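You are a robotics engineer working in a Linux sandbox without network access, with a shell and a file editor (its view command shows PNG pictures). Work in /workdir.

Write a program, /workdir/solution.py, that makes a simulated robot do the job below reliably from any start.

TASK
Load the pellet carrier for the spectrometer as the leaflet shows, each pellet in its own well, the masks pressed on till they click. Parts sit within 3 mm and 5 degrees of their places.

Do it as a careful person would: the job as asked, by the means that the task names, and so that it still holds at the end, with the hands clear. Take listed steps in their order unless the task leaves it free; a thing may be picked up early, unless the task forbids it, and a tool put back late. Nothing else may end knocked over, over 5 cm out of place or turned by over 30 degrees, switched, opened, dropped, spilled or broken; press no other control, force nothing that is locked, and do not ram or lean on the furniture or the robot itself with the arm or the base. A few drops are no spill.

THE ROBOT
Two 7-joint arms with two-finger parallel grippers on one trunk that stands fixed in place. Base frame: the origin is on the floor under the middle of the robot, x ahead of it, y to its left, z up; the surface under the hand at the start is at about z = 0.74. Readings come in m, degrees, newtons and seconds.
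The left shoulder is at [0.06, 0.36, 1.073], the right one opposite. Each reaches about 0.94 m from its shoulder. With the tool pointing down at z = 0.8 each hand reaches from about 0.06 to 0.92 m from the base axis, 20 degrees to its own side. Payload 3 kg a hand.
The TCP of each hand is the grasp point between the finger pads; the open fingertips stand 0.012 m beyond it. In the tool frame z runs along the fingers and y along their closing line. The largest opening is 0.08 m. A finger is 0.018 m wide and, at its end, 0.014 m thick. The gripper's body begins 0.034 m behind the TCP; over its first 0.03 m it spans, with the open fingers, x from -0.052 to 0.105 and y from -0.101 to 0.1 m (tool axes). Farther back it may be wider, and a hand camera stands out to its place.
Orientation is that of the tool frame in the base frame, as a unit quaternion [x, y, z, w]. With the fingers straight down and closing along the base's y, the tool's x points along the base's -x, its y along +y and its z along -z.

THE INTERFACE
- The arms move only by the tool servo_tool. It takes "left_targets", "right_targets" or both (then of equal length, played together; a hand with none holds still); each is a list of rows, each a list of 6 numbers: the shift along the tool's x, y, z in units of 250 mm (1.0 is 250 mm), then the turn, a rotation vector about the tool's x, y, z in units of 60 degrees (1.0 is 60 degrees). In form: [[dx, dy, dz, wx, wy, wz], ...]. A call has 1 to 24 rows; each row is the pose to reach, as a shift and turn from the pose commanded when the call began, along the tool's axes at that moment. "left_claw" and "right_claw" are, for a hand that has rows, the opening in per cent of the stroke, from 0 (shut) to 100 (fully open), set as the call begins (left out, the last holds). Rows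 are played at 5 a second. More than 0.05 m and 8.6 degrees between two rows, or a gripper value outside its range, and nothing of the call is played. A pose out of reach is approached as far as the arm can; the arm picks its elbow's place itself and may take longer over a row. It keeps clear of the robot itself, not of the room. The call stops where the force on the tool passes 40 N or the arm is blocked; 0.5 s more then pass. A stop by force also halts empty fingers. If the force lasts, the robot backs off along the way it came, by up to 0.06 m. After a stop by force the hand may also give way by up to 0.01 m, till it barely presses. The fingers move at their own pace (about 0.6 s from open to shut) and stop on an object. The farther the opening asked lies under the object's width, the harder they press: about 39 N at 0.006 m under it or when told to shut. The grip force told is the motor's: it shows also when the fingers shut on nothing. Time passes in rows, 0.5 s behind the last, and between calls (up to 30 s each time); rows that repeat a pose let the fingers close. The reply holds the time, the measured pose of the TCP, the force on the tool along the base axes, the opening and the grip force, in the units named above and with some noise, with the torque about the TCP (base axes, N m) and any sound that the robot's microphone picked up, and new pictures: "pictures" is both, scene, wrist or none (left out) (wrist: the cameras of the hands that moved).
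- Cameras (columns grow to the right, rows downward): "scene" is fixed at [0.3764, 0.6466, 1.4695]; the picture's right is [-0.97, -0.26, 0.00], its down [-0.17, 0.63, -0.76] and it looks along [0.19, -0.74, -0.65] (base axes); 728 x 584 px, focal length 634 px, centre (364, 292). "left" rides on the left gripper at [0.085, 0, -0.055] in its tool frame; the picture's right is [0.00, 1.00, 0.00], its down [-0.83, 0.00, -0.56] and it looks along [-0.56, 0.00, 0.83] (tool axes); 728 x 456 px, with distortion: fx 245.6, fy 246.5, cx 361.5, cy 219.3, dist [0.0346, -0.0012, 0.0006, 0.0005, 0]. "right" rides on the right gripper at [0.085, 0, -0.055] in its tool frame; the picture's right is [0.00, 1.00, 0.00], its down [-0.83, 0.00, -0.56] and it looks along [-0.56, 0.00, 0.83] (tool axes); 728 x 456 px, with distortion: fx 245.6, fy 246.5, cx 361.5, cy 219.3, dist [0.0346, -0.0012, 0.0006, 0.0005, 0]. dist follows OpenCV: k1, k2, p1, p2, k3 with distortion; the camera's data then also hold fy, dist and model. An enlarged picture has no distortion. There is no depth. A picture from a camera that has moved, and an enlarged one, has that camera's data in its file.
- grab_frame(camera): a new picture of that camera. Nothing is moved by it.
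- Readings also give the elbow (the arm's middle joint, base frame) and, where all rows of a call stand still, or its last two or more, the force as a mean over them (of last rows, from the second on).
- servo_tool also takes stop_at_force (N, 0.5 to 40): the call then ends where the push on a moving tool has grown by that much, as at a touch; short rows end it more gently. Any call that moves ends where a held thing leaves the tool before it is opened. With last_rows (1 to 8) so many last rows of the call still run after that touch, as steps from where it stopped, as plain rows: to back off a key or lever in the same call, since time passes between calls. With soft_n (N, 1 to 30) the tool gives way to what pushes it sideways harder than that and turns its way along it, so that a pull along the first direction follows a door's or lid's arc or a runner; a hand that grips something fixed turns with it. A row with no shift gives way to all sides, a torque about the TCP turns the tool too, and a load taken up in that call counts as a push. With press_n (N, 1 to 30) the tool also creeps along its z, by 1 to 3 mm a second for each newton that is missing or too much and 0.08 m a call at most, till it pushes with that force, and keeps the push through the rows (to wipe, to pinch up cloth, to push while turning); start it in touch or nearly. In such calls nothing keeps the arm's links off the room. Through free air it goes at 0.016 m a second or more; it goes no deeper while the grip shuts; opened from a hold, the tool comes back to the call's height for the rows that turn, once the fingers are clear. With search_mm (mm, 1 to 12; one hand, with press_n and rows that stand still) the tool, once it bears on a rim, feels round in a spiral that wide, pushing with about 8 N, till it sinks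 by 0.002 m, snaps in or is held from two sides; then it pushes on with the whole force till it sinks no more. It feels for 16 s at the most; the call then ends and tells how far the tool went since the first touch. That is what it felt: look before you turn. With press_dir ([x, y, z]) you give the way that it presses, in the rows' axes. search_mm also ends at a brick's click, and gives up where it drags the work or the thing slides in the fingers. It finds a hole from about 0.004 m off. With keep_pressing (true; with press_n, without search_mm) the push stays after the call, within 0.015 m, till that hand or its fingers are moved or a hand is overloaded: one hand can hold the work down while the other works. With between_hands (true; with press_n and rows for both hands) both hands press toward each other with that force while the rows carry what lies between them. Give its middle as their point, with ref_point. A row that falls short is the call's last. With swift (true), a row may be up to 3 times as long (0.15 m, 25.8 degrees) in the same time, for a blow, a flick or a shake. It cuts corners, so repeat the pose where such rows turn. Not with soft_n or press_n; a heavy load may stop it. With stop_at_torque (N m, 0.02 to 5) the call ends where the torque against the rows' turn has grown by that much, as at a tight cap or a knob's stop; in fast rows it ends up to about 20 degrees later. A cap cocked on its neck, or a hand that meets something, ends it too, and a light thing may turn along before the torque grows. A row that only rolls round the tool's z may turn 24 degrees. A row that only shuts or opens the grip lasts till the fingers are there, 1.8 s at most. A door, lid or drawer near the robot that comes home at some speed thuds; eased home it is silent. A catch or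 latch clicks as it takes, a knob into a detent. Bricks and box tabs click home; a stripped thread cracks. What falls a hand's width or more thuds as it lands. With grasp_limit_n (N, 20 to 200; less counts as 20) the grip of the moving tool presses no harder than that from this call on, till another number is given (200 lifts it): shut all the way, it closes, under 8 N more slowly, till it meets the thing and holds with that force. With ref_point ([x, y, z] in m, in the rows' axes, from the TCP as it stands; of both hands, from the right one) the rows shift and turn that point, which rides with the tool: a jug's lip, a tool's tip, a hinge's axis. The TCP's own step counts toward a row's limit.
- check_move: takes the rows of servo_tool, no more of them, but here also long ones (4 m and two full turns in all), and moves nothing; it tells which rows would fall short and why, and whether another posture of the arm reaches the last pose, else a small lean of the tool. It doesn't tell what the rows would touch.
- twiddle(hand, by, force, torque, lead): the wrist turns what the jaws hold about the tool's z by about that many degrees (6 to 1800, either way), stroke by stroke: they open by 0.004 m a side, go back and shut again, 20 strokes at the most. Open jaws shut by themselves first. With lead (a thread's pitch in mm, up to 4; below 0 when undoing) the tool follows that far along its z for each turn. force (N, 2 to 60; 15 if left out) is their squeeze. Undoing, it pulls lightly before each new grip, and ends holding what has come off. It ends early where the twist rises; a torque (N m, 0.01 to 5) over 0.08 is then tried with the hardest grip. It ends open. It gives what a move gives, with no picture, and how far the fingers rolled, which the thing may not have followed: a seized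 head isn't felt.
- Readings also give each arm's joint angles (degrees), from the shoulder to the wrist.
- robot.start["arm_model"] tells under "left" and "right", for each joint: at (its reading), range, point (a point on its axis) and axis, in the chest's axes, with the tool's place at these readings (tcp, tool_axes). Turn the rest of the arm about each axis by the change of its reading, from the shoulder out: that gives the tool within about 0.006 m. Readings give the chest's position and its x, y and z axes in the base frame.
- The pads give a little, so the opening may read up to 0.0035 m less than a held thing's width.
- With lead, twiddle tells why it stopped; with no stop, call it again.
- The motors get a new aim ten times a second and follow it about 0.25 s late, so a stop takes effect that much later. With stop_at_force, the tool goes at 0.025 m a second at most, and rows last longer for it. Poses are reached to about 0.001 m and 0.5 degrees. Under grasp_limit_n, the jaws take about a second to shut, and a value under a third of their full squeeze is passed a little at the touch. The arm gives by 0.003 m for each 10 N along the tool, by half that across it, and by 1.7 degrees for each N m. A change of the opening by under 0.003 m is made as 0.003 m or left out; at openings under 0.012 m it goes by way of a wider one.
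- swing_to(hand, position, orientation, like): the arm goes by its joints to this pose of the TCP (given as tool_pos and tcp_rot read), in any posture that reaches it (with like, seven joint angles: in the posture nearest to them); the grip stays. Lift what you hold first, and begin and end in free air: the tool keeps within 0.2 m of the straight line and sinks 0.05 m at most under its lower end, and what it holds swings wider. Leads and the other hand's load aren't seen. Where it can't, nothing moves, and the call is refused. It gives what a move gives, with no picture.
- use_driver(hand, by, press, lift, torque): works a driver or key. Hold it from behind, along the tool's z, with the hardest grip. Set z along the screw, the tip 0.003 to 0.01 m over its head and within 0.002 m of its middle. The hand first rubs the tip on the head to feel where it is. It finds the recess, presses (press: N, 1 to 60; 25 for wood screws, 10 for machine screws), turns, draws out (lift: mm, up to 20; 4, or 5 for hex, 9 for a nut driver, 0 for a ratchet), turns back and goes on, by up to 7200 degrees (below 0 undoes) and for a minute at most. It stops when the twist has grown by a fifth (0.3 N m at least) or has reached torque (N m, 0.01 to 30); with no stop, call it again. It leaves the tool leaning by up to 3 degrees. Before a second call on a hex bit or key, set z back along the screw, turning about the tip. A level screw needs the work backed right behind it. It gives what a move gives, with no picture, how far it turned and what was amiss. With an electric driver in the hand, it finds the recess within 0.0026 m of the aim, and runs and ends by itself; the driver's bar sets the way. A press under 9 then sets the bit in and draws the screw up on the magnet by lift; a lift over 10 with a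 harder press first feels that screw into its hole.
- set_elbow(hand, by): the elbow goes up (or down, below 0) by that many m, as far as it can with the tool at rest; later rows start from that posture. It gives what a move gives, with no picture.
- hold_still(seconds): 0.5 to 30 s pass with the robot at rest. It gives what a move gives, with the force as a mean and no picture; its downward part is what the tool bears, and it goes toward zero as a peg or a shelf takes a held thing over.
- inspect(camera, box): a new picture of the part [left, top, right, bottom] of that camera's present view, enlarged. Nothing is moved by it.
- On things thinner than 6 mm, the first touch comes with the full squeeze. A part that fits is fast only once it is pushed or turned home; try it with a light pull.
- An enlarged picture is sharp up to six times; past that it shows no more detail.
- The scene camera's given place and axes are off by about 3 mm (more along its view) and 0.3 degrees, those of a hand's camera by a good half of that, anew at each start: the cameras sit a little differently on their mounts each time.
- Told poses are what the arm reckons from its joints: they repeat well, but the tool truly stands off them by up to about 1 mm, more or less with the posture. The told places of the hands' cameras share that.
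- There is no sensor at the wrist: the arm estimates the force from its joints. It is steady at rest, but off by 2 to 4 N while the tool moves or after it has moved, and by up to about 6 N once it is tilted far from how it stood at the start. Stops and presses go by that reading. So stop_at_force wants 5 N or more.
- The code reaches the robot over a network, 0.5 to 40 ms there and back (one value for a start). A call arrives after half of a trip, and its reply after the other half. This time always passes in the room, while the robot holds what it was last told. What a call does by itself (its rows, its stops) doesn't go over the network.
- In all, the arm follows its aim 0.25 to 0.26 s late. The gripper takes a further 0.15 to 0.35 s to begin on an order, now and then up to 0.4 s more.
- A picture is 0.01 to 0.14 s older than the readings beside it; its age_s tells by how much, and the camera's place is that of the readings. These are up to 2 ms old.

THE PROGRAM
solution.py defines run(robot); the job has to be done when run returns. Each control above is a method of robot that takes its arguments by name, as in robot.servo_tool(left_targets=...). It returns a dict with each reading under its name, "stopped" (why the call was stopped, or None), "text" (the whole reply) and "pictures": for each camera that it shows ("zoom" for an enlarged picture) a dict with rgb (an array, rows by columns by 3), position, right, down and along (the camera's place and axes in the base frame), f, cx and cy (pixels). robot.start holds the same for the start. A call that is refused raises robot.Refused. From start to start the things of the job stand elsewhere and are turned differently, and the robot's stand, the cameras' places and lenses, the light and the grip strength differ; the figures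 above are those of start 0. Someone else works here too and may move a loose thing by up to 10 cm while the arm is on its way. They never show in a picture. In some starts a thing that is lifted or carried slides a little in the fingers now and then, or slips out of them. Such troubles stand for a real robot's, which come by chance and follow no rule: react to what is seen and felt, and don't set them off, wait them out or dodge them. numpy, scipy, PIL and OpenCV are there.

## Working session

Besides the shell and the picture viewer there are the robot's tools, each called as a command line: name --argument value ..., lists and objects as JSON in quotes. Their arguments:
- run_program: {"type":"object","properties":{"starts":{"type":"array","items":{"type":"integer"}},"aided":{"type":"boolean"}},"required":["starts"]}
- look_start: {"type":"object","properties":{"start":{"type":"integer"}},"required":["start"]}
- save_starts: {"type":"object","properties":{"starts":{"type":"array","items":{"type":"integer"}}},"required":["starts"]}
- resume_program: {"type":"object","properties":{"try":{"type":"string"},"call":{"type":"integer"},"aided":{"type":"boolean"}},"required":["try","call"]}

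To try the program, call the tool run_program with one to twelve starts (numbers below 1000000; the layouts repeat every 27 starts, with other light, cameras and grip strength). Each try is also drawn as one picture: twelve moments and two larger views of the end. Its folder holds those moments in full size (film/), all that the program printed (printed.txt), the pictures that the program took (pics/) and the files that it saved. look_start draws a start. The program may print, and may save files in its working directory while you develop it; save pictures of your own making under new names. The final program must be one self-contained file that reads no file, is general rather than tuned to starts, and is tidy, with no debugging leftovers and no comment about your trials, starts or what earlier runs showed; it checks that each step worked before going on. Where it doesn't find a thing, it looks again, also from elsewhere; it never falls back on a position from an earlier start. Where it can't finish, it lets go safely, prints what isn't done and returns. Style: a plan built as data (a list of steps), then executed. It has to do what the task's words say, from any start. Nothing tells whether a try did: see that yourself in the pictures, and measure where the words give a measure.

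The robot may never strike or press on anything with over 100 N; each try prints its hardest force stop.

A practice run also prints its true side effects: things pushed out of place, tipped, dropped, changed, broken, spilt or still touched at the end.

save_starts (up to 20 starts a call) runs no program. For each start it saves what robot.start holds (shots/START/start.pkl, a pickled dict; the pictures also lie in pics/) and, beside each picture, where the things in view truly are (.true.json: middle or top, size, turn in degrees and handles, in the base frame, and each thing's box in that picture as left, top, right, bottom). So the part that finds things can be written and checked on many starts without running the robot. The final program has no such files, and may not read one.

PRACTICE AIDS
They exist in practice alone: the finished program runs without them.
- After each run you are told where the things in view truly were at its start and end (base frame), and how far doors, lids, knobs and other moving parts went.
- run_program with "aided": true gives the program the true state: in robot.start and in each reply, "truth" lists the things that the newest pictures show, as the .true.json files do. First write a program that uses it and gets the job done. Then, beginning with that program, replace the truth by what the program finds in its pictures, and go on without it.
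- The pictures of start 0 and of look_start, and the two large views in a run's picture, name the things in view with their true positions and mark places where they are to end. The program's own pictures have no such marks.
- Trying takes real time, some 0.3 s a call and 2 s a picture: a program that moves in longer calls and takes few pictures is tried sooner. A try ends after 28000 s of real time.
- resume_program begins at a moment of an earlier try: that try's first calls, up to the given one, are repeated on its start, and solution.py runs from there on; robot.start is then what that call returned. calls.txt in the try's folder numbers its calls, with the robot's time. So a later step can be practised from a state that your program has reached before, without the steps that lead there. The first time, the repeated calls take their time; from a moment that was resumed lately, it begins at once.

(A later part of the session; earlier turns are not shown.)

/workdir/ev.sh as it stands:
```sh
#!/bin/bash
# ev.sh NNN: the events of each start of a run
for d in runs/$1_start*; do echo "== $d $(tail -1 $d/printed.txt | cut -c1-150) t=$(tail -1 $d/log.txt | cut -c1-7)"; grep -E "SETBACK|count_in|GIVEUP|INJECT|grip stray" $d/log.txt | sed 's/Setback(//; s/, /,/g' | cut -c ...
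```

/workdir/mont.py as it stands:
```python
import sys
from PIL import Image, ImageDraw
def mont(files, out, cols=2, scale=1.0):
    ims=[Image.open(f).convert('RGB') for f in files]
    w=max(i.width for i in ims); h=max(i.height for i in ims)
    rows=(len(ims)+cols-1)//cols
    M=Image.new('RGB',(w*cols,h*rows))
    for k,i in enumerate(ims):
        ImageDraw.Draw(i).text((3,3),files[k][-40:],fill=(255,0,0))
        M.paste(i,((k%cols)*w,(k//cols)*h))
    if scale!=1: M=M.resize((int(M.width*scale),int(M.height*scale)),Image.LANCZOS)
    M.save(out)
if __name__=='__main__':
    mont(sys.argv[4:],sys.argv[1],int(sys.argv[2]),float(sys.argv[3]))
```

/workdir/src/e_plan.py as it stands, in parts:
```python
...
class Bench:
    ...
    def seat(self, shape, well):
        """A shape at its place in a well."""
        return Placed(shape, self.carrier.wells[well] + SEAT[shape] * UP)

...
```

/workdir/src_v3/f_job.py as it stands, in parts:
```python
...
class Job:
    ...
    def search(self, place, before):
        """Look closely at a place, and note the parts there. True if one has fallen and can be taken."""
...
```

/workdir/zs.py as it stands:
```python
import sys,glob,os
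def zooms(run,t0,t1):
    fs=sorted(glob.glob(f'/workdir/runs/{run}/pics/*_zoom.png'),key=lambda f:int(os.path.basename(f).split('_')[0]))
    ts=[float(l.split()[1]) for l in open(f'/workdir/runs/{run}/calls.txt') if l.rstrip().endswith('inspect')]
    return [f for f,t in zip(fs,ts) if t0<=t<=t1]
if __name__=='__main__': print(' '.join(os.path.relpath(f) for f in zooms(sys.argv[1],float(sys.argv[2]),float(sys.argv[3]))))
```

run_program --starts '[81,82,83,90,91,92,111,112,113,114,115,120]'

```text
start 81: the program ran to its end; ended at 713 s after 455 calls; force stops 0; side effects: none; picture: runs/023_start81/film.png
truly, at the start (base frame, m): pellet carrier middle [0.611, -0.157, 0.757], turned -91.0 degrees; steel holder middle [0.735, 0.021, 0.755], turned -115.0 degrees; spacer ring middle [0.682, 0.254, 0.749], turned 162.0 degrees; iron ore pellet middle [0.622, -0.519, 0.747], turned -150.0 degrees; steel holder middle [0.858, 0.13, 0.755], turned 172.0 degrees; spacer ring middle [0.634, 0.148, 0.749], turned 111.0 degrees; limestone pellet middle [0.749, -0.264, 0.747], turned 148.0 degrees; steel holder middle [0.494, 0.193, 0.755], turned 144.0 degrees; spacer ring middle [0.741, -0.091, 0.749], turned -47.0 degrees; bauxite pellet middle [0.72, -0.171, 0.747], turned 63.0 degrees; steel holder middle [0.557, 0.106, 0.755], turned -15.0 degrees; spacer ring middle [0.712, 0.109, 0.749], turned 0.0 degrees; manganese ore pellet middle [0.727, -0.351, 0.747], turned 152.0 degrees; steel holder middle [0.785, 0.201, 0.755], turned 96.0 degrees; spacer ring middle [0.485, -0.119, 0.749], turned 134.0 degrees; copper ore pellet middle [0.521, -0.009, 0.747], turned 145.0 degrees
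truly, at the end (base frame, m): pellet carrier middle [0.611, -0.157, 0.757], turned -91.0 degrees; steel holder middle [0.614, -0.235, 0.764], turned -140.0 degrees; spacer ring middle [0.616, -0.03, 0.762], turned 177.0 degrees; iron ore pellet middle [0.616, -0.031, 0.778], turned -130.0 degrees; steel holder middle [0.614, -0.302, 0.764], turned -44.0 degrees; spacer ring middle [0.615, -0.166, 0.762], turned 65.0 degrees; limestone pellet middle [0.615, -0.099, 0.778], turned 104.0 degrees; steel holder middle [0.616, -0.099, 0.764], turned 170.0 degrees; spacer ring middle [0.613, -0.235, 0.762], turned -75.0 degrees; bauxite pellet middle [0.615, -0.166, 0.778], turned 51.0 degrees; steel holder middle [0.615, -0.166, 0.764], turned 16.0 degrees; spacer ring middle [0.615, -0.099, 0.762], turned 25.0 degrees; manganese ore pellet middle [0.613, -0.235, 0.778], turned 155.0 degrees; steel holder middle [0.616, -0.03, 0.764], turned 113.0 degrees; spacer ring middle [0.614, -0.302, 0.762], turned -81.0 degrees; copper ore pellet middle [0.615, -0.302, 0.778], turned -78.0 degrees
The carrier is loaded.

start 82: the program ran to its end; ended at 794 s after 496 calls; force stops 0; side effects: none; picture: runs/023_start82/film.png
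truly, at the start (base frame, m): pellet carrier middle [0.592, -0.103, 0.757], turned -89.0 degrees; steel holder middle [0.603, 0.14, 0.755], turned -180.0 degrees; spacer ring middle [0.761, 0.105, 0.749], turned 1.0 degrees; iron ore pellet middle [0.491, -0.311, 0.747], turned 26.0 degrees; steel holder middle [0.518, 0.191, 0.755], turned -109.0 degrees; spacer ring middle [0.513, 0.27, 0.749], turned 9.0 degrees; limestone pellet middle [0.78, -0.102, 0.747], turned 160.0 degrees; steel holder middle [0.694, 0.19, 0.755], turned 9.0 degrees; spacer ring middle [0.778, 0.181, 0.749], turned -159.0 degrees; bauxite pellet middle [0.779, -0.345, 0.747], turned -105.0 degrees; steel holder middle [0.685, 0.287, 0.755], turned -34.0 degrees; spacer ring middle [0.445, -0.115, 0.749], turned 38.0 degrees; manganese ore pellet middle [0.782, -0.013, 0.747], turned -131.0 degrees; steel holder middle [0.401, 0.071, 0.755], turned 85.0 degrees; spacer ring middle [0.683, -0.005, 0.749], turned -124.0 degrees; copper ore pellet middle [0.42, -0.035, 0.747], turned -46.0 degrees
truly, at the end (base frame, m): pellet carrier middle [0.592, -0.103, 0.757], turned -89.0 degrees; steel holder middle [0.598, -0.18, 0.764], turned -151.0 degrees; spacer ring middle [0.597, -0.112, 0.762], turned 27.0 degrees; iron ore pellet middle [0.593, 0.023, 0.778], turned 100.0 degrees; steel holder middle [0.593, 0.023, 0.764], turned -152.0 degrees; spacer ring middle [0.593, 0.023, 0.762], turned 27.0 degrees; limestone pellet middle [0.595, -0.045, 0.778], turned 107.0 degrees; steel holder middle [0.596, -0.113, 0.764], turned 22.0 degrees; spacer ring middle [0.595, -0.045, 0.762], turned -148.0 degrees; bauxite pellet middle [0.597, -0.112, 0.778], turned -100.0 degrees; steel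 holder middle [0.595, -0.045, 0.764], turned -30.0 degrees; spacer ring middle [0.6, -0.248, 0.762], turned -168.0 degrees; manganese ore pellet middle [0.598, -0.18, 0.778], turned -110.0 degrees; steel holder middle [0.599, -0.248, 0.764], turned -149.0 degrees; spacer ring middle [0.598, -0.18, 0.762], turned -87.0 degrees; copper ore pellet middle [0.599, -0.247, 0.778], turned 88.0 degrees
red pellet in well 1: the pellet is not where it was
The carrier is loaded.

start 83: the program ran to its end; ended at 752 s after 482 calls; force stops 0; side effects: none; picture: runs/023_start83/film.png
truly, at the start (base frame, m): pellet carrier middle [0.6, -0.112, 0.757], turned -93.0 degrees; steel holder middle [0.869, 0.158, 0.755], turned -114.0 degrees; spacer ring middle [0.9, 0.244, 0.749], turned -5.0 degrees; iron ore pellet middle [0.751, -0.158, 0.747], turned 161.0 degrees; steel holder middle [0.344, 0.004, 0.755], turned 98.0 degrees; spacer ring middle [0.739, 0.147, 0.749], turned 84.0 degrees; limestone pellet middle [0.69, -0.047, 0.747], turned -93.0 degrees; steel holder middle [0.564, 0.232, 0.755], turned -36.0 degrees; spacer ring middle [0.689, 0.043, 0.749], turned 83.0 degrees; bauxite pellet middle [0.769, -0.049, 0.747], turned 161.0 degrees; steel holder middle [0.606, 0.129, 0.755], turned 43.0 degrees; spacer ring middle [0.695, -0.228, 0.749], turned 0.0 degrees; manganese ore pellet middle [0.785, 0.037, 0.747], turned 74.0 degrees; steel holder middle [0.45, 0.011, 0.755], turned -38.0 degrees; spacer ring middle [0.747, 0.265, 0.749], turned 41.0 degrees; copper ore pellet middle [0.404, -0.085, 0.747], turned -3.0 degrees
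truly, at the end (base frame, m): pellet carrier middle [0.6, -0.112, 0.757], turned -93.0 degrees; steel holder middle [0.598, -0.256, 0.764], turned -152.0 degrees; spacer ring middle [0.598, -0.256, 0.762], turned -53.0 degrees; iron ore pellet middle [0.611, 0.015, 0.778], turned 147.0 degrees; steel holder middle [0.601, -0.19, 0.764], turned 152.0 degrees; spacer ring middle [0.608, -0.053, 0.762], turned 95.0 degrees; limestone pellet middle [0.607, -0.054, 0.778], turned -157.0 degrees; steel holder middle [0.608, -0.053, 0.764], turned -20.0 degrees; spacer ring middle [0.603, -0.121, 0.762], turned 132.0 degrees; bauxite pellet middle [0.604, -0.122, 0.778], turned 109.0 degrees; steel holder middle [0.61, 0.015, 0.764], turned 4.0 degrees; spacer ring middle [0.601, -0.19, 0.762], turned -19.0 degrees; manganese ore pellet middle [0.601, -0.19, 0.778], turned 85.0 degrees; steel holder middle [0.603, -0.121, 0.764], turned 6.0 degrees; spacer ring middle [0.611, 0.015, 0.762], turned 51.0 degrees; copper ore pellet middle [0.598, -0.257, 0.778], turned -42.0 degrees
The carrier is loaded.

start 90: the program ran to its end; ended at 747 s after 481 calls; force stops 0; side effects: none; picture: runs/023_start90/film.png
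truly, at the start (base frame, m): pellet carrier middle [0.593, -0.096, 0.757], turned -90.0 degrees; steel holder middle [0.496, 0.149, 0.755], turned 99.0 degrees; spacer ring middle [0.866, 0.161, 0.749], turned 127.0 degrees; iron ore pellet middle [0.747, -0.393, 0.747], turned -133.0 degrees; steel holder middle [0.583, 0.159, 0.755], turned -131.0 degrees; spacer ring middle [0.549, 0.239, 0.749], turned 152.0 degrees; limestone pellet middle [0.44, -0.163, 0.747], turned -114.0 degrees; steel holder middle [0.389, -0.001, 0.755], turned 0.0 degrees; spacer ring middle [0.747, 0.089, 0.749], turned -170.0 degrees; bauxite pellet middle [0.716, 0.163, 0.747], turned 146.0 degrees; steel holder middle [0.697, 0.267, 0.755], turned 161.0 degrees; spacer ring middle [0.892, 0.242, 0.749], turned -33.0 degrees; manganese ore pellet middle [0.714, -0.113, 0.747], turned -108.0 degrees; steel holder middle [0.489, -0.085, 0.755], turned -129.0 degrees; spacer ring middle [0.705, -0.193, 0.749], turned -103.0 degrees; copper ore pellet middle [0.774, -0.004, 0.747], turned 66.0 degrees
truly, at the end (base frame, m): pellet carrier middle [0.593, -0.096, 0.757], turned -90.0 degrees; steel holder middle [0.598, -0.105, 0.764], turned 129.0 degrees; spacer ring middle [0.597, -0.173, 0.762], turned 141.0 degrees; iron ore pellet middle [0.597, 0.031, 0.778], turned -135.0 degrees; steel holder middle [0.597, -0.037, 0.764], turned -116.0 degrees; spacer ring middle [0.597, 0.031, 0.762], turned 162.0 degrees; limestone pellet middle [0.597, -0.037, 0.778], turned -55.0 degrees; steel holder middle [0.597, -0.174, 0.764], turned 41.0 degrees; spacer ring middle [0.597, -0.037, 0.762], turned -145.0 degrees; bauxite pellet middle [0.598, -0.106, 0.778], turned 168.0 degrees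; steel holder middle [0.598, 0.031, 0.764], turned 174.0 degrees; spacer ring middle [0.598, -0.242, 0.762], turned -67.0 degrees; manganese ore pellet middle [0.597, -0.173, 0.778], turned -133.0 degrees; steel holder middle [0.598, -0.241, 0.764], turned -164.0 degrees; spacer ring middle [0.598, -0.105, 0.762], turned -123.0 degrees; copper ore pellet middle [0.597, -0.241, 0.778], turned 38.0 degrees
The carrier is loaded.

start 91: the program ran to its end; ended at 726 s after 470 calls; force stops 0; side effects: none; picture: runs/023_start91/film.png
truly, at the start (base frame, m): pellet carrier middle [0.593, 0.004, 0.757], turned -90.0 degrees; steel holder middle [0.389, 0.197, 0.755], turned -175.0 degrees; spacer ring middle [0.589, 0.29, 0.749], turned 38.0 degrees; iron ore pellet middle [0.426, -0.023, 0.747], turned 170.0 degrees; steel holder middle [0.525, 0.369, 0.755], turned 75.0 degrees; spacer ring middle [0.891, 0.276, 0.749], turned 148.0 degrees; limestone pellet middle [0.768, -0.194, 0.747], turned 67.0 degrees; steel holder middle [0.713, 0.304, 0.755], turned 159.0 degrees; spacer ring middle [0.469, 0.092, 0.749], turned 71.0 degrees; bauxite pellet middle [0.704, 0.225, 0.747], turned -179.0 degrees; steel holder middle [0.391, 0.063, 0.755], turned 107.0 degrees; spacer ring middle [0.703, -0.164, 0.749], turned -169.0 degrees; manganese ore pellet middle [0.447, -0.172, 0.747], turned 106.0 degrees; steel holder middle [0.724, 0.124, 0.755], turned -141.0 degrees; spacer ring middle [0.722, 0.012, 0.749], turned -109.0 degrees; copper ore pellet middle [0.698, -0.266, 0.747], turned -135.0 degrees
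truly, at the end (base frame, m): pellet carrier middle [0.593, 0.004, 0.757], turned -90.0 degrees; steel holder middle [0.597, -0.073, 0.764], turned 130.0 degrees; spacer ring middle [0.597, 0.13, 0.762], turned 41.0 degrees; iron ore pellet middle [0.596, 0.131, 0.778], turned -149.0 degrees; steel holder middle [0.596, 0.131, 0.764], turned 72.0 degrees; spacer ring middle [0.597, -0.14, 0.762], turned 162.0 degrees; limestone pellet middle [0.597, 0.064, 0.778], turned 11.0 degrees; steel holder middle [0.597, 0.064, 0.764], turned 169.0 degrees; spacer ring middle [0.597, -0.006, 0.762], turned 15.0 degrees; bauxite pellet middle [0.597, -0.005, 0.778], turned -163.0 degrees; steel holder middle [0.596, -0.14, 0.764], turned 63.0 degrees; spacer ring middle [0.597, -0.074, 0.762], turned 179.0 degrees; manganese ore pellet middle [0.597, -0.073, 0.778], turned 165.0 degrees; steel holder middle [0.597, -0.005, 0.764], turned -118.0 degrees; spacer ring middle [0.597, 0.064, 0.762], turned -76.0 degrees; copper ore pellet middle [0.597, -0.141, 0.778], turned -132.0 degrees
The carrier is loaded.

start 92: the program ran to its end; ended at 848 s after 549 calls; force stops 0; side effects: none; picture: runs/023_start92/film.png
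truly, at the start (base frame, m): pellet carrier middle [0.643, 0.054, 0.757], turned -90.0 degrees; steel holder middle [0.519, 0.23, 0.755], turned -150.0 degrees; spacer ring middle [0.436, 0.292, 0.749], turned -168.0 degrees; iron ore pellet middle [0.838, -0.229, 0.747], turned 35.0 degrees; steel holder middle [0.62, 0.391, 0.755], turned 171.0 degrees; spacer ring middle [0.841, 0.292, 0.749], turned -94.0 degrees; limestone pellet middle [0.814, 0.049, 0.747], turned 132.0 degrees; steel holder middle [0.741, 0.244, 0.755], turned 5.0 degrees; spacer ring middle [0.93, 0.299, 0.749], turned -113.0 degrees; bauxite pellet middle [0.525, 0.106, 0.747], turned 51.0 degrees; steel holder middle [0.707, 0.373, 0.755], turned 127.0 degrees; spacer ring middle [0.938, 0.398, 0.749], turned 52.0 degrees; manganese ore pellet middle [0.74, -0.003, 0.747], turned -91.0 degrees; steel holder middle [0.73, 0.092, 0.755], turned -85.0 degrees; spacer ring middle [0.815, 0.196, 0.749], turned 81.0 degrees; copper ore pellet middle [0.808, -0.108, 0.747], turned 72.0 degrees
truly, at the end (base frame, m): pellet carrier middle [0.643, 0.054, 0.757], turned -90.0 degrees; steel holder middle [0.646, -0.023, 0.764], turned 153.0 degrees; spacer ring middle [0.647, 0.182, 0.762], turned -153.0 degrees; iron ore pellet middle [0.647, 0.182, 0.778], turned 75.0 degrees; steel holder middle [0.647, 0.182, 0.764], turned 172.0 degrees; spacer ring middle [0.648, 0.113, 0.762], turned -85.0 degrees; limestone pellet middle [0.648, 0.113, 0.778], turned 160.0 degrees; steel holder middle [0.647, 0.045, 0.764], turned 10.0 degrees; spacer ring middle [0.646, -0.023, 0.762], turned -104.0 degrees; bauxite pellet middle [0.647, 0.045, 0.778], turned 85.0 degrees; steel holder middle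 [0.647, 0.113, 0.764], turned 130.0 degrees; spacer ring middle [0.648, -0.09, 0.762], turned 46.0 degrees; manganese ore pellet middle [0.646, -0.023, 0.778], turned -57.0 degrees; steel holder middle [0.648, -0.091, 0.764], turned -19.0 degrees; spacer ring middle [0.647, 0.045, 0.762], turned 108.0 degrees; copper ore pellet middle [0.648, -0.091, 0.778], turned 47.0 degrees
spacer in well 5: the spacer has slipped out of the fingers
The carrier is loaded.

start 111: the program ran to its end; ended at 1371 s after 814 calls; force stops 0; side effects: none; picture: runs/023_start111/film.png
truly, at the start (base frame, m): pellet carrier middle [0.591, -0.022, 0.757], turned -90.0 degrees; steel holder middle [0.691, 0.356, 0.755], turned 126.0 degrees; spacer ring middle [0.399, 0.222, 0.749], turned 83.0 degrees; iron ore pellet middle [0.737, -0.108, 0.747], turned -112.0 degrees; steel holder middle [0.662, 0.244, 0.755], turned 3.0 degrees; spacer ring middle [0.43, 0.023, 0.749], turned 79.0 degrees; limestone pellet middle [0.689, -0.203, 0.747], turned -113.0 degrees; steel holder middle [0.687, 0.143, 0.755], turned -123.0 degrees; spacer ring middle [0.771, 0.102, 0.749], turned -71.0 degrees; bauxite pellet middle [0.701, 0.024, 0.747], turned -123.0 degrees; steel holder middle [0.766, 0.254, 0.755], turned -116.0 degrees; spacer ring middle [0.407, 0.153, 0.749], turned -24.0 degrees; manganese ore pellet middle [0.503, -0.046, 0.747], turned -25.0 degrees; steel holder middle [0.881, 0.291, 0.755], turned -13.0 degrees; spacer ring middle [0.48, 0.201, 0.749], turned 174.0 degrees; copper ore pellet middle [0.549, 0.245, 0.747], turned 2.0 degrees
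truly, at the end (base frame, m): pellet carrier middle [0.591, -0.022, 0.757], turned -90.0 degrees; steel holder middle [0.597, 0.106, 0.764], turned 132.0 degrees; spacer ring middle [0.597, 0.106, 0.762], turned 109.0 degrees; iron ore pellet middle [0.597, 0.106, 0.778], turned -137.0 degrees; steel holder middle [0.596, 0.037, 0.764], turned 19.0 degrees; spacer ring middle [0.595, -0.166, 0.762], turned 134.0 degrees; limestone pellet middle [0.597, 0.037, 0.778], turned -142.0 degrees; steel holder middle [0.595, -0.031, 0.764], turned -119.0 degrees; spacer ring middle [0.595, -0.099, 0.762], turned -126.0 degrees; bauxite pellet middle [0.595, -0.031, 0.778], turned -101.0 degrees; steel holder middle [0.595, -0.099, 0.764], turned -146.0 degrees; spacer ring middle [0.595, -0.031, 0.762], turned 12.0 degrees; manganese ore pellet middle [0.595, -0.099, 0.778], turned 22.0 degrees; steel holder middle [0.595, -0.166, 0.764], turned 3.0 degrees; spacer ring middle [0.597, 0.037, 0.762], turned -162.0 degrees; copper ore pellet middle [0.594, -0.167, 0.778], turned 20.0 degrees
holder in well 2: the holder has slipped out of the fingers
holder in well 2: the holder has slipped out of the fingers
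holder in well 3: the holder has slipped out of the fingers
holder in well 4: the holder is not where it was
holder in well 5: the holder has slipped out of the fingers
green pellet in well 5: the right hand did not get to its goal (it fell short)
mask in well 5: the mask has slipped out of the fingers
The carrier is loaded.

start 112: the program ran to its end; ended at 723 s after 477 calls; force stops 0; side effects: none; picture: runs/023_start112/film.png
truly, at the start (base frame, m): pellet carrier middle [0.643, 0.004, 0.757], turned -90.0 degrees; steel holder middle [0.529, 0.254, 0.755], turned -41.0 degrees; spacer ring middle [0.853, 0.353, 0.749], turned -135.0 degrees; iron ore pellet middle [0.813, -0.201, 0.747], turned 148.0 degrees; steel holder middle [0.641, 0.291, 0.755], turned 89.0 degrees; spacer ring middle [0.732, 0.142, 0.749], turned -123.0 degrees; limestone pellet middle [0.825, -0.379, 0.747], turned -83.0 degrees; steel holder middle [0.918, 0.266, 0.755], turned 126.0 degrees; spacer ring middle [0.671, 0.223, 0.749], turned -9.0 degrees; bauxite pellet middle [0.836, 0.149, 0.747], turned 37.0 degrees; steel holder middle [0.52, 0.103, 0.755], turned -11.0 degrees; spacer ring middle [0.539, -0.013, 0.749], turned 156.0 degrees; manganese ore pellet middle [0.731, -0.175, 0.747], turned -64.0 degrees; steel holder middle [0.74, 0.321, 0.755], turned -58.0 degrees; spacer ring middle [0.755, 0.028, 0.749], turned -24.0 degrees; copper ore pellet middle [0.695, -0.259, 0.747], turned 42.0 degrees
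truly, at the end (base frame, m): pellet carrier middle [0.643, 0.004, 0.757], turned -90.0 degrees; steel holder middle [0.647, -0.005, 0.764], turned -24.0 degrees; spacer ring middle [0.647, -0.14, 0.762], turned -150.0 degrees; iron ore pellet middle [0.647, 0.13, 0.778], turned 122.0 degrees; steel holder middle [0.647, 0.062, 0.764], turned 100.0 degrees; spacer ring middle [0.647, 0.062, 0.762], turned -70.0 degrees; limestone pellet middle [0.647, 0.062, 0.778], turned -87.0 degrees; steel holder middle [0.647, -0.14, 0.764], turned 127.0 degrees; spacer ring middle [0.647, 0.13, 0.762], turned 9.0 degrees; bauxite pellet middle [0.647, -0.004, 0.778], turned 57.0 degrees; steel holder middle [0.647, -0.074, 0.764], turned 13.0 degrees; spacer ring middle [0.648, -0.074, 0.762], turned 114.0 degrees; manganese ore pellet middle [0.647, -0.074, 0.778], turned -95.0 degrees; steel holder middle [0.647, 0.13, 0.764], turned -49.0 degrees; spacer ring middle [0.647, -0.005, 0.762], turned -4.0 degrees; copper ore pellet middle [0.647, -0.141, 0.778], turned 38.0 degrees
The carrier is loaded.

start 113: the program ran to its end; ended at 865 s after 546 calls; force stops 0; side effects: none; picture: runs/023_start113/film.png
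truly, at the start (base frame, m): pellet carrier middle [0.58, -0.002, 0.757], turned -91.0 degrees; steel holder middle [0.442, 0.073, 0.755], turned -151.0 degrees; spacer ring middle [0.552, 0.295, 0.749], turned 150.0 degrees; iron ore pellet middle [0.784, -0.039, 0.747], turned 105.0 degrees; steel holder middle [0.477, 0.334, 0.755], turned -4.0 degrees; spacer ring middle [0.685, -0.032, 0.749], turned 48.0 degrees; limestone pellet middle [0.696, -0.21, 0.747], turned -80.0 degrees; steel holder middle [0.465, 0.201, 0.755], turned 106.0 degrees; spacer ring middle [0.816, 0.278, 0.749], turned 107.0 degrees; bauxite pellet middle [0.458, -0.101, 0.747], turned 126.0 degrees; steel holder middle [0.909, 0.249, 0.755], turned -46.0 degrees; spacer ring middle [0.735, 0.261, 0.749], turned 68.0 degrees; manganese ore pellet middle [0.785, -0.2, 0.747], turned -81.0 degrees; steel holder middle [0.762, 0.102, 0.755], turned -81.0 degrees; spacer ring middle [0.677, 0.114, 0.749], turned -63.0 degrees; copper ore pellet middle [0.695, -0.108, 0.747], turned -78.0 degrees
truly, at the end (base frame, m): pellet carrier middle [0.58, -0.002, 0.757], turned -91.0 degrees; steel holder middle [0.583, -0.078, 0.764], turned -121.0 degrees; spacer ring middle [0.588, 0.125, 0.762], turned 161.0 degrees; iron ore pellet middle [0.588, 0.125, 0.778], turned 74.0 degrees; steel holder middle [0.588, 0.125, 0.764], turned 3.0 degrees; spacer ring middle [0.581, -0.148, 0.762], turned 73.0 degrees; limestone pellet middle [0.586, 0.057, 0.778], turned -85.0 degrees; steel holder middle [0.586, 0.056, 0.764], turned 121.0 degrees; spacer ring middle [0.586, 0.057, 0.762], turned 116.0 degrees; bauxite pellet middle [0.584, -0.011, 0.778], turned -180.0 degrees; steel holder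 middle [0.581, -0.148, 0.764], turned -40.0 degrees; spacer ring middle [0.584, -0.011, 0.762], turned 71.0 degrees; manganese ore pellet middle [0.583, -0.079, 0.778], turned -139.0 degrees; steel holder middle [0.584, -0.011, 0.764], turned -47.0 degrees; spacer ring middle [0.583, -0.078, 0.762], turned -45.0 degrees; copper ore pellet middle [0.581, -0.148, 0.778], turned -106.0 degrees
spacer in well 4: the spacer has slipped out of the fingers
white pellet in well 2: the pellet has slipped out of the fingers
The carrier is loaded.

start 114: the program ran to its end; ended at 778 s after 508 calls; force stops 0; side effects: none; picture: runs/023_start114/film.png
truly, at the start (base frame, m): pellet carrier middle [0.643, -0.046, 0.757], turned -90.0 degrees; steel holder middle [0.468, 0.151, 0.755], turned -18.0 degrees; spacer ring middle [0.81, 0.106, 0.749], turned -12.0 degrees; iron ore pellet middle [0.846, -0.113, 0.747], turned -101.0 degrees; steel holder middle [0.52, 0.298, 0.755], turned 38.0 degrees; spacer ring middle [0.867, 0.203, 0.749], turned 143.0 degrees; limestone pellet middle [0.482, -0.34, 0.747], turned 140.0 degrees; steel holder middle [0.618, 0.198, 0.755], turned -117.0 degrees; spacer ring middle [0.76, 0.31, 0.749], turned -99.0 degrees; bauxite pellet middle [0.764, 0.02, 0.747], turned 14.0 degrees; steel holder middle [0.603, 0.29, 0.755], turned 13.0 degrees; spacer ring middle [0.84, 0.035, 0.749], turned -23.0 degrees; manganese ore pellet middle [0.945, -0.333, 0.747], turned 166.0 degrees; steel holder middle [0.74, -0.148, 0.755], turned -10.0 degrees; spacer ring middle [0.515, 0.034, 0.749], turned 51.0 degrees; copper ore pellet middle [0.553, -0.089, 0.747], turned 170.0 degrees
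truly, at the end (base frame, m): pellet carrier middle [0.643, -0.046, 0.757], turned -90.0 degrees; steel holder middle [0.646, -0.123, 0.764], turned 3.0 degrees; spacer ring middle [0.646, -0.123, 0.762], turned 11.0 degrees; iron ore pellet middle [0.647, 0.082, 0.778], turned -125.0 degrees; steel holder middle [0.647, 0.082, 0.764], turned 20.0 degrees; spacer ring middle [0.647, -0.054, 0.762], turned 150.0 degrees; limestone pellet middle [0.647, 0.013, 0.778], turned 132.0 degrees; steel holder middle [0.648, -0.054, 0.764], turned -98.0 degrees; spacer ring middle [0.647, 0.082, 0.762], turned -101.0 degrees; bauxite pellet middle [0.647, -0.054, 0.778], turned 34.0 degrees; steel holder middle [0.647, 0.013, 0.764], turned 14.0 degrees; spacer ring middle [0.647, -0.191, 0.762], turned -30.0 degrees; manganese ore pellet middle [0.647, -0.123, 0.778], turned 109.0 degrees; steel holder middle [0.648, -0.191, 0.764], turned -54.0 degrees; spacer ring middle [0.647, 0.013, 0.762], turned 82.0 degrees; copper ore pellet middle [0.647, -0.191, 0.778], turned 125.0 degrees
The carrier is loaded.

start 115: the program ran to its end; ended at 856 s after 536 calls; force stops 0; side effects: none; picture: runs/023_start115/film.png
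truly, at the start (base frame, m): pellet carrier middle [0.643, -0.046, 0.757], turned -90.0 degrees; steel holder middle [0.463, 0.228, 0.755], turned -130.0 degrees; spacer ring middle [0.812, 0.094, 0.749], turned 47.0 degrees; iron ore pellet middle [0.797, -0.069, 0.747], turned -31.0 degrees; steel holder middle [0.524, 0.327, 0.755], turned -167.0 degrees; spacer ring middle [0.414, 0.093, 0.749], turned -6.0 degrees; limestone pellet middle [0.522, -0.084, 0.747], turned -98.0 degrees; steel holder middle [0.906, 0.186, 0.755], turned 26.0 degrees; spacer ring middle [0.744, 0.324, 0.749], turned 103.0 degrees; bauxite pellet middle [0.51, 0.015, 0.747], turned 89.0 degrees; steel holder middle [0.859, 0.282, 0.755], turned -123.0 degrees; spacer ring middle [0.777, -0.143, 0.749], turned -119.0 degrees; manganese ore pellet middle [0.756, -0.222, 0.747], turned -123.0 degrees; steel holder middle [0.604, 0.198, 0.755], turned 43.0 degrees; spacer ring middle [0.775, 0.01, 0.749], turned -87.0 degrees; copper ore pellet middle [0.731, 0.122, 0.747], turned 68.0 degrees
truly, at the end (base frame, m): pellet carrier middle [0.642, -0.046, 0.757], turned -90.0 degrees; steel holder middle [0.646, -0.055, 0.764], turned 180.0 degrees; spacer ring middle [0.646, -0.123, 0.762], turned 69.0 degrees; iron ore pellet middle [0.647, 0.08, 0.778], turned -57.0 degrees; steel holder middle [0.647, 0.08, 0.764], turned -159.0 degrees; spacer ring middle [0.646, 0.013, 0.762], turned 36.0 degrees; limestone pellet middle [0.647, 0.013, 0.778], turned -59.0 degrees; steel holder middle [0.645, -0.192, 0.764], turned -16.0 degrees; spacer ring middle [0.647, 0.08, 0.762], turned 111.0 degrees; bauxite pellet middle [0.646, -0.056, 0.778], turned 44.0 degrees; steel holder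 middle [0.646, -0.124, 0.764], turned -107.0 degrees; spacer ring middle [0.646, -0.056, 0.762], turned -131.0 degrees; manganese ore pellet middle [0.646, -0.124, 0.778], turned -139.0 degrees; steel holder middle [0.647, 0.012, 0.764], turned 64.0 degrees; spacer ring middle [0.645, -0.191, 0.762], turned -49.0 degrees; copper ore pellet middle [0.645, -0.191, 0.778], turned 17.0 degrees
The carrier is loaded.

start 120: the program ran to its end; ended at 689 s after 456 calls; force stops 0; side effects: none; picture: runs/023_start120/film.png
truly, at the start (base frame, m): pellet carrier middle [0.593, -0.046, 0.757], turned -90.0 degrees; steel holder middle [0.698, 0.133, 0.755], turned 82.0 degrees; spacer ring middle [0.567, 0.333, 0.749], turned -77.0 degrees; iron ore pellet middle [0.736, -0.238, 0.747], turned 58.0 degrees; steel holder middle [0.46, 0.026, 0.755], turned -72.0 degrees; spacer ring middle [0.755, 0.262, 0.749], turned 67.0 degrees; limestone pellet middle [0.744, -0.354, 0.747], turned 157.0 degrees; steel holder middle [0.843, 0.312, 0.755], turned -137.0 degrees; spacer ring middle [0.783, 0.167, 0.749], turned -166.0 degrees; bauxite pellet middle [0.788, -0.081, 0.747], turned -179.0 degrees; steel holder middle [0.836, 0.234, 0.755], turned 87.0 degrees; spacer ring middle [0.708, 0.013, 0.749], turned -39.0 degrees; manganese ore pellet middle [0.67, -0.322, 0.747], turned -169.0 degrees; steel holder middle [0.466, 0.119, 0.755], turned 31.0 degrees; spacer ring middle [0.785, 0.012, 0.749], turned -3.0 degrees; copper ore pellet middle [0.619, 0.216, 0.747], turned 53.0 degrees
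truly, at the end (base frame, m): pellet carrier middle [0.593, -0.046, 0.757], turned -90.0 degrees; steel holder middle [0.596, -0.054, 0.764], turned 107.0 degrees; spacer ring middle [0.597, 0.082, 0.762], turned -68.0 degrees; iron ore pellet middle [0.597, 0.081, 0.778], turned 43.0 degrees; steel holder middle [0.597, -0.191, 0.764], turned -35.0 degrees; spacer ring middle [0.598, 0.013, 0.762], turned 81.0 degrees; limestone pellet middle [0.598, 0.014, 0.778], turned 154.0 degrees; steel holder middle [0.597, 0.082, 0.764], turned -128.0 degrees; spacer ring middle [0.597, -0.054, 0.762], turned 174.0 degrees; bauxite pellet middle [0.597, -0.054, 0.778], turned -115.0 degrees; steel holder middle [0.598, 0.013, 0.764], turned 102.0 degrees; spacer ring middle [0.597, -0.123, 0.762], turned -15.0 degrees; manganese ore pellet middle [0.596, -0.122, 0.778], turned -176.0 degrees; steel holder middle [0.597, -0.122, 0.764], turned 56.0 degrees; spacer ring middle [0.597, -0.192, 0.762], turned 4.0 degrees; copper ore pellet middle [0.597, -0.191, 0.778], turned 50.0 degrees
The carrier is loaded.
```

```bash
cd /workdir; ./ev.sh 023 | grep -v "^== " | cut -c1-130; grep -B7 -A14 "did not get to its goal" runs/023_start111/log.txt | sed 's/, /,/g' | cut -c1-170; for d in runs/02[23]_*; do echo -n "$(grep -c snap $d/log.txt) "; done
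```

```text
 125.8 SETBACK advance 'the holder has slipped out of the fingers')
 188.4 SETBACK load 'the holder has slipped out of the fingers')
 241.9 c137 count_in holder [593.7,-2.6,35.6] lean 0 sup 0.55
 241.9 c137 grip stray holder [593.7,-2.5,20.6] lean 0 right yaw 119 tilt 0 aside 0 raised 0.0000 risk 0.1
 398.5 SETBACK load 'the holder has slipped out of the fingers')
 446.1 c246 count_in holder [596.9,-59.0,37.2] lean 0 sup 0.54
 446.1 c246 grip stray holder [597.0,-59.0,22.2] lean 0 right yaw 134 tilt 0 aside 0 raised 0.0000 risk 0.2
 584.6 SETBACK grip 'the holder is not where it was')
 714.0 SETBACK advance 'the holder has slipped out of the fingers')
1037.6 SETBACK grip 'the right hand did not get to its goal (it fell short)')
1262.7 SETBACK advance 'the mask has slipped out of the fingers')
 349.2 SETBACK advance 'the spacer has slipped out of the fingers')
 518.9 SETBACK advance 'the pellet has slipped out of the fingers')
 381.2 SETBACK grip 'the pellet is not where it was')
 381.6 SETBACK load 'the spacer has slipped out of the fingers')
1026.8    go l [0.59,-0.13,0.83] -91 0 q [27,51,21,80,-21,52,-37]
1026.8    fit p602 x1 pellet sup 0.68 d [0.7,0.0,-0.7] lean 0.4 at [595.8,-98.8,30.3]
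1026.8 c602 finish black pellet in well 4
1026.8 c602 advance green pellet in well 5
1026.8 c602 grip green pellet [547.3,243.7,0.0] lean 0 right yaw 146 tilt 0 aside 0 raised 0.0000 risk 0.0
1037.6    c605 r 20 err [-0.1,-1.3,-6.1] at [527.9,127.1,110.1] F [-1.7,-1.0,1.3] gap 56.0 
1037.6    go r [0.55,0.24,0.83] 146 0 q [21,43,30,96,-26,49,-66]
1037.6 SETBACK grip Setback('the right hand did not get to its goal (it fell short)')
1037.6 c605 take_stock doubts [[547.3,243.7,7.0]]
1045.4    go l [0.42,0.33,1.03] 0 0 q [-18,-33,23,155,14,57,-6]
1047.5    go l [0.42,0.05,1.03] 0 0 q [-13,-16,52,136,16,55,29]
1049.6    go l [0.68,0.05,1.03] 0 0 q [-7,35,44,85,-25,70,40]
1051.9    go l [0.68,0.33,1.03] 0 0 q [-38,20,45,106,-15,61,13]
1057.2    go r [0.42,-0.45,1.03] 0 0 q [-27,-29,13,153,8,55,-20]
1059.4    go r [0.42,-0.2,1.03] 0 0 q [-12,-29,35,149,20,57,9]
1061.7    go r [0.68,-0.2,1.03] 0 0 q [-18,22,37,100,-15,63,23]
1064.5    go r [0.68,-0.45,1.03] 0 0 q [-34,17,29,104,-9,61,-2]
1064.5 found {'mask': 5,'green': 1}
1064.5 c625 search [547.3,243.7,7.0] missing {}
1080.5    go l [0.55,0.24,0.89] 67 0 q [-18,11,31,137,-10,34,87]
1083.8    go l [0.55,0.24,0.89] -23 0 q [-31,13,43,137,-16,35,1]
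1087.0    go l [0.55,0.24,0.89] -113 0 q [-48,19,60,136,-28,38,-80]
5 5 5 5 5 5 5 5 5 5 5 5 5 5 5 5 5 5 5 5 
```

```bash
cd /workdir && cat > t30.py <<'E'
import glob,re,ast,numpy as np,collections
S=collections.defaultdict(list); seat=collections.defaultdict(list)
for f in sorted(glob.glob('runs/02[2-9]_*/log.txt')):
    L=open(f).read().split('\n')
    for i,l in enumerate(L):
        m=re.search(r'fit p\d+ x1 (\w+) sup ([\d.]+) d (\[.*?\]) lean ([\d.]+) at (\[.*?\])',l)
        if m and float(m[4])<90:
            S[m[1]].append((float(m[2]),f[5:17],l[:7]))
            k=next((x for x in L[i+1:i+2] if ' finish ' in x),None)
            if k: seat[m[1]].append((*ast.literal_eval(m[3]),float(m[4]),float(m[2])))
for k,v in S.items(): print(k,len(v),sorted(v)[:7])
for k,v in seat.items():
    v=np.array(v); print(k,len(v),'xy max %.1f'%np.hypot(v[:,0],v[:,1]).max(),'dz',np.percentile(v[:,2],[0,5,50,95,100]).round(1),'lean',np.percentile(v[:,3],[50,95,100]).round(1),'sup min',v[:,4].min())
E
python t30.py
```

```text
well 364 [(0.38, '023_start113', '  79.7 '), (0.41, '022_start93/', '  48.7 '), (0.41, '023_start83/', '  90.4 '), (0.41, '023_start83/', '  90.4 '), (0.43, '023_start112', '  97.5 '), (0.43, '023_start112', '  97.5 '), (0.44, '022_start93/', '  52.4 ')]
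holder 945 [(0.02, '023_start111', ' 584.6 '), (0.03, '022_start94/', '  82.0 '), (0.41, '022_start93/', ' 327.1 '), (0.42, '022_start93/', ' 422.6 '), (0.42, '023_start112', ' 226.2 '), (0.44, '022_start88/', ' 222.1 '), (0.44, '023_start112', ' 191.3 ')]
spacer 654 [(0.03, '022_start86/', ' 277.0 '), (0.04, '022_start93/', ' 516.8 '), (0.47, '022_start93/', ' 501.0 '), (0.48, '023_start112', ' 298.7 '), (0.49, '022_start93/', ' 638.2 '), (0.49, '023_start111', ' 909.6 '), (0.5, '022_start86/', ' 455.4 ')]
pellet 657 [(0.03, '023_start82/', ' 381.2 '), (0.44, '023_start83/', ' 459.3 '), (0.45, '023_start83/', ' 462.6 '), (0.46, '023_start113', ' 588.5 '), (0.47, '023_start112', ' 442.8 '), (0.47, '023_start113', ' 578.6 '), (0.47, '023_start113', ' 591.7 ')]
mask 520 [(0.42, '023_start111', '1258.9 '), (0.43, '022_start84/', ' 661.7 '), (0.43, '022_start93/', ' 862.4 '), (0.44, '022_start88/', '1079.2 '), (0.44, '023_start113', ' 735.3 '), (0.45, '023_start91/', ' 583.4 '), (0.46, '023_start111', '1324.1 ')]
holder 100 xy max 1.6 dz [-0.7 -0.4  0.4  1.1  1.4] lean [0.2 0.6 1. ] sup min 0.5
spacer 100 xy max 1.4 dz [-1.4 -1.  -0.2  0.5  0.9] lean [0.3 0.6 0.7] sup min 0.63
pellet 100 xy max 2.4 dz [-1.5 -0.8 -0.1  0.6  1.1] lean [0.4 1.  2.3] sup min 0.49
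mask 100 xy max 2.1 dz [-1.3 -1.1 -0.3  0.5  0.7] lean [0.3 0.7 1.2] sup min 0.47
```

```bash
cd /workdir && grep -h "x1 well" runs/023_start113/log.txt | cut -c1-100 | head -12; for d in runs/02[23]_*; do grep "x1 well" $d/log.txt | awk '{for(i=1;i<=NF;i++) if($i=="sup") print $(i+1)}' | sort -n | awk '{a[NR]=$1} END{printf "%s/%s ", a[1], a[int(NR/2)]}'; done; echo; python mont.py pics/m1.png 2 0.8 $(python zs.py 023_start113 79 80.5) $(python zs.py 022_start93 48 49.5)
```

```text
  41.2    fit p24 x1 well sup 0.62 d [-0.8, 0.4, -1.4] lean 0.0 at [587.0, 125.2, -1.4]
  44.6    fit p26 x1 well sup 0.57 d [0.4, -0.4, -1.3] lean 0.0 at [588.3, 124.4, -1.3]
  48.2    fit p28 x1 well sup 0.53 d [-0.4, -1.4, -1.2] lean 0.0 at [587.5, 123.4, -1.2]
  51.6    fit p30 x1 well sup 0.53 d [-1.1, -1.1, -1.2] lean 0.0 at [586.8, 123.7, -1.2]
  68.3    fit p35 x1 well sup 0.46 d [1.8, -1.2, -1.1] lean 0.0 at [582.2, -147.6, -1.1]
  72.7    fit p37 x1 well sup 0.50 d [1.4, -0.5, -1.0] lean 0.0 at [581.7, -146.9, -1.0]
  76.3    fit p39 x1 well sup 0.49 d [0.5, -0.9, -1.0] lean 0.0 at [580.8, -147.4, -1.0]
  79.7    fit p41 x1 well sup 0.38 d [1.1, -1.5, -1.2] lean 0.0 at [581.4, -148.0, -1.2]
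 105.2    fit p53 x1 well sup 0.51 d [-0.5, -0.5, -0.4] lean 0.0 at [587.4, 124.3, -0.4]
 105.2    fit p53 x1 well sup 0.51 d [-0.0, 0.0, -0.4] lean 0.0 at [587.4, 124.3, -0.4]
 114.9    fit p60 x1 well sup 0.53 d [0.1, 0.0, -0.6] lean 0.0 at [587.5, 124.3, -0.6]
 114.9    fit p60 x1 well sup 0.53 d [-0.0, -0.0, -0.6] lean 0.0 at [587.5, 124.3, -0.6]
0.48/0.63 0.57/0.61 0.56/0.62 0.50/0.55 0.57/0.61 0.54/0.61 0.41/0.46 0.55/0.61 0.51/0.55 0.43/0.47 0.38/0.52 0.54/0.59 0.58/0.60 0.55/0.64 0.44/0.48 0.46/0.49 0.41/0.52 0.49/0.59 0.45/0.52 0.46/0.60 
```

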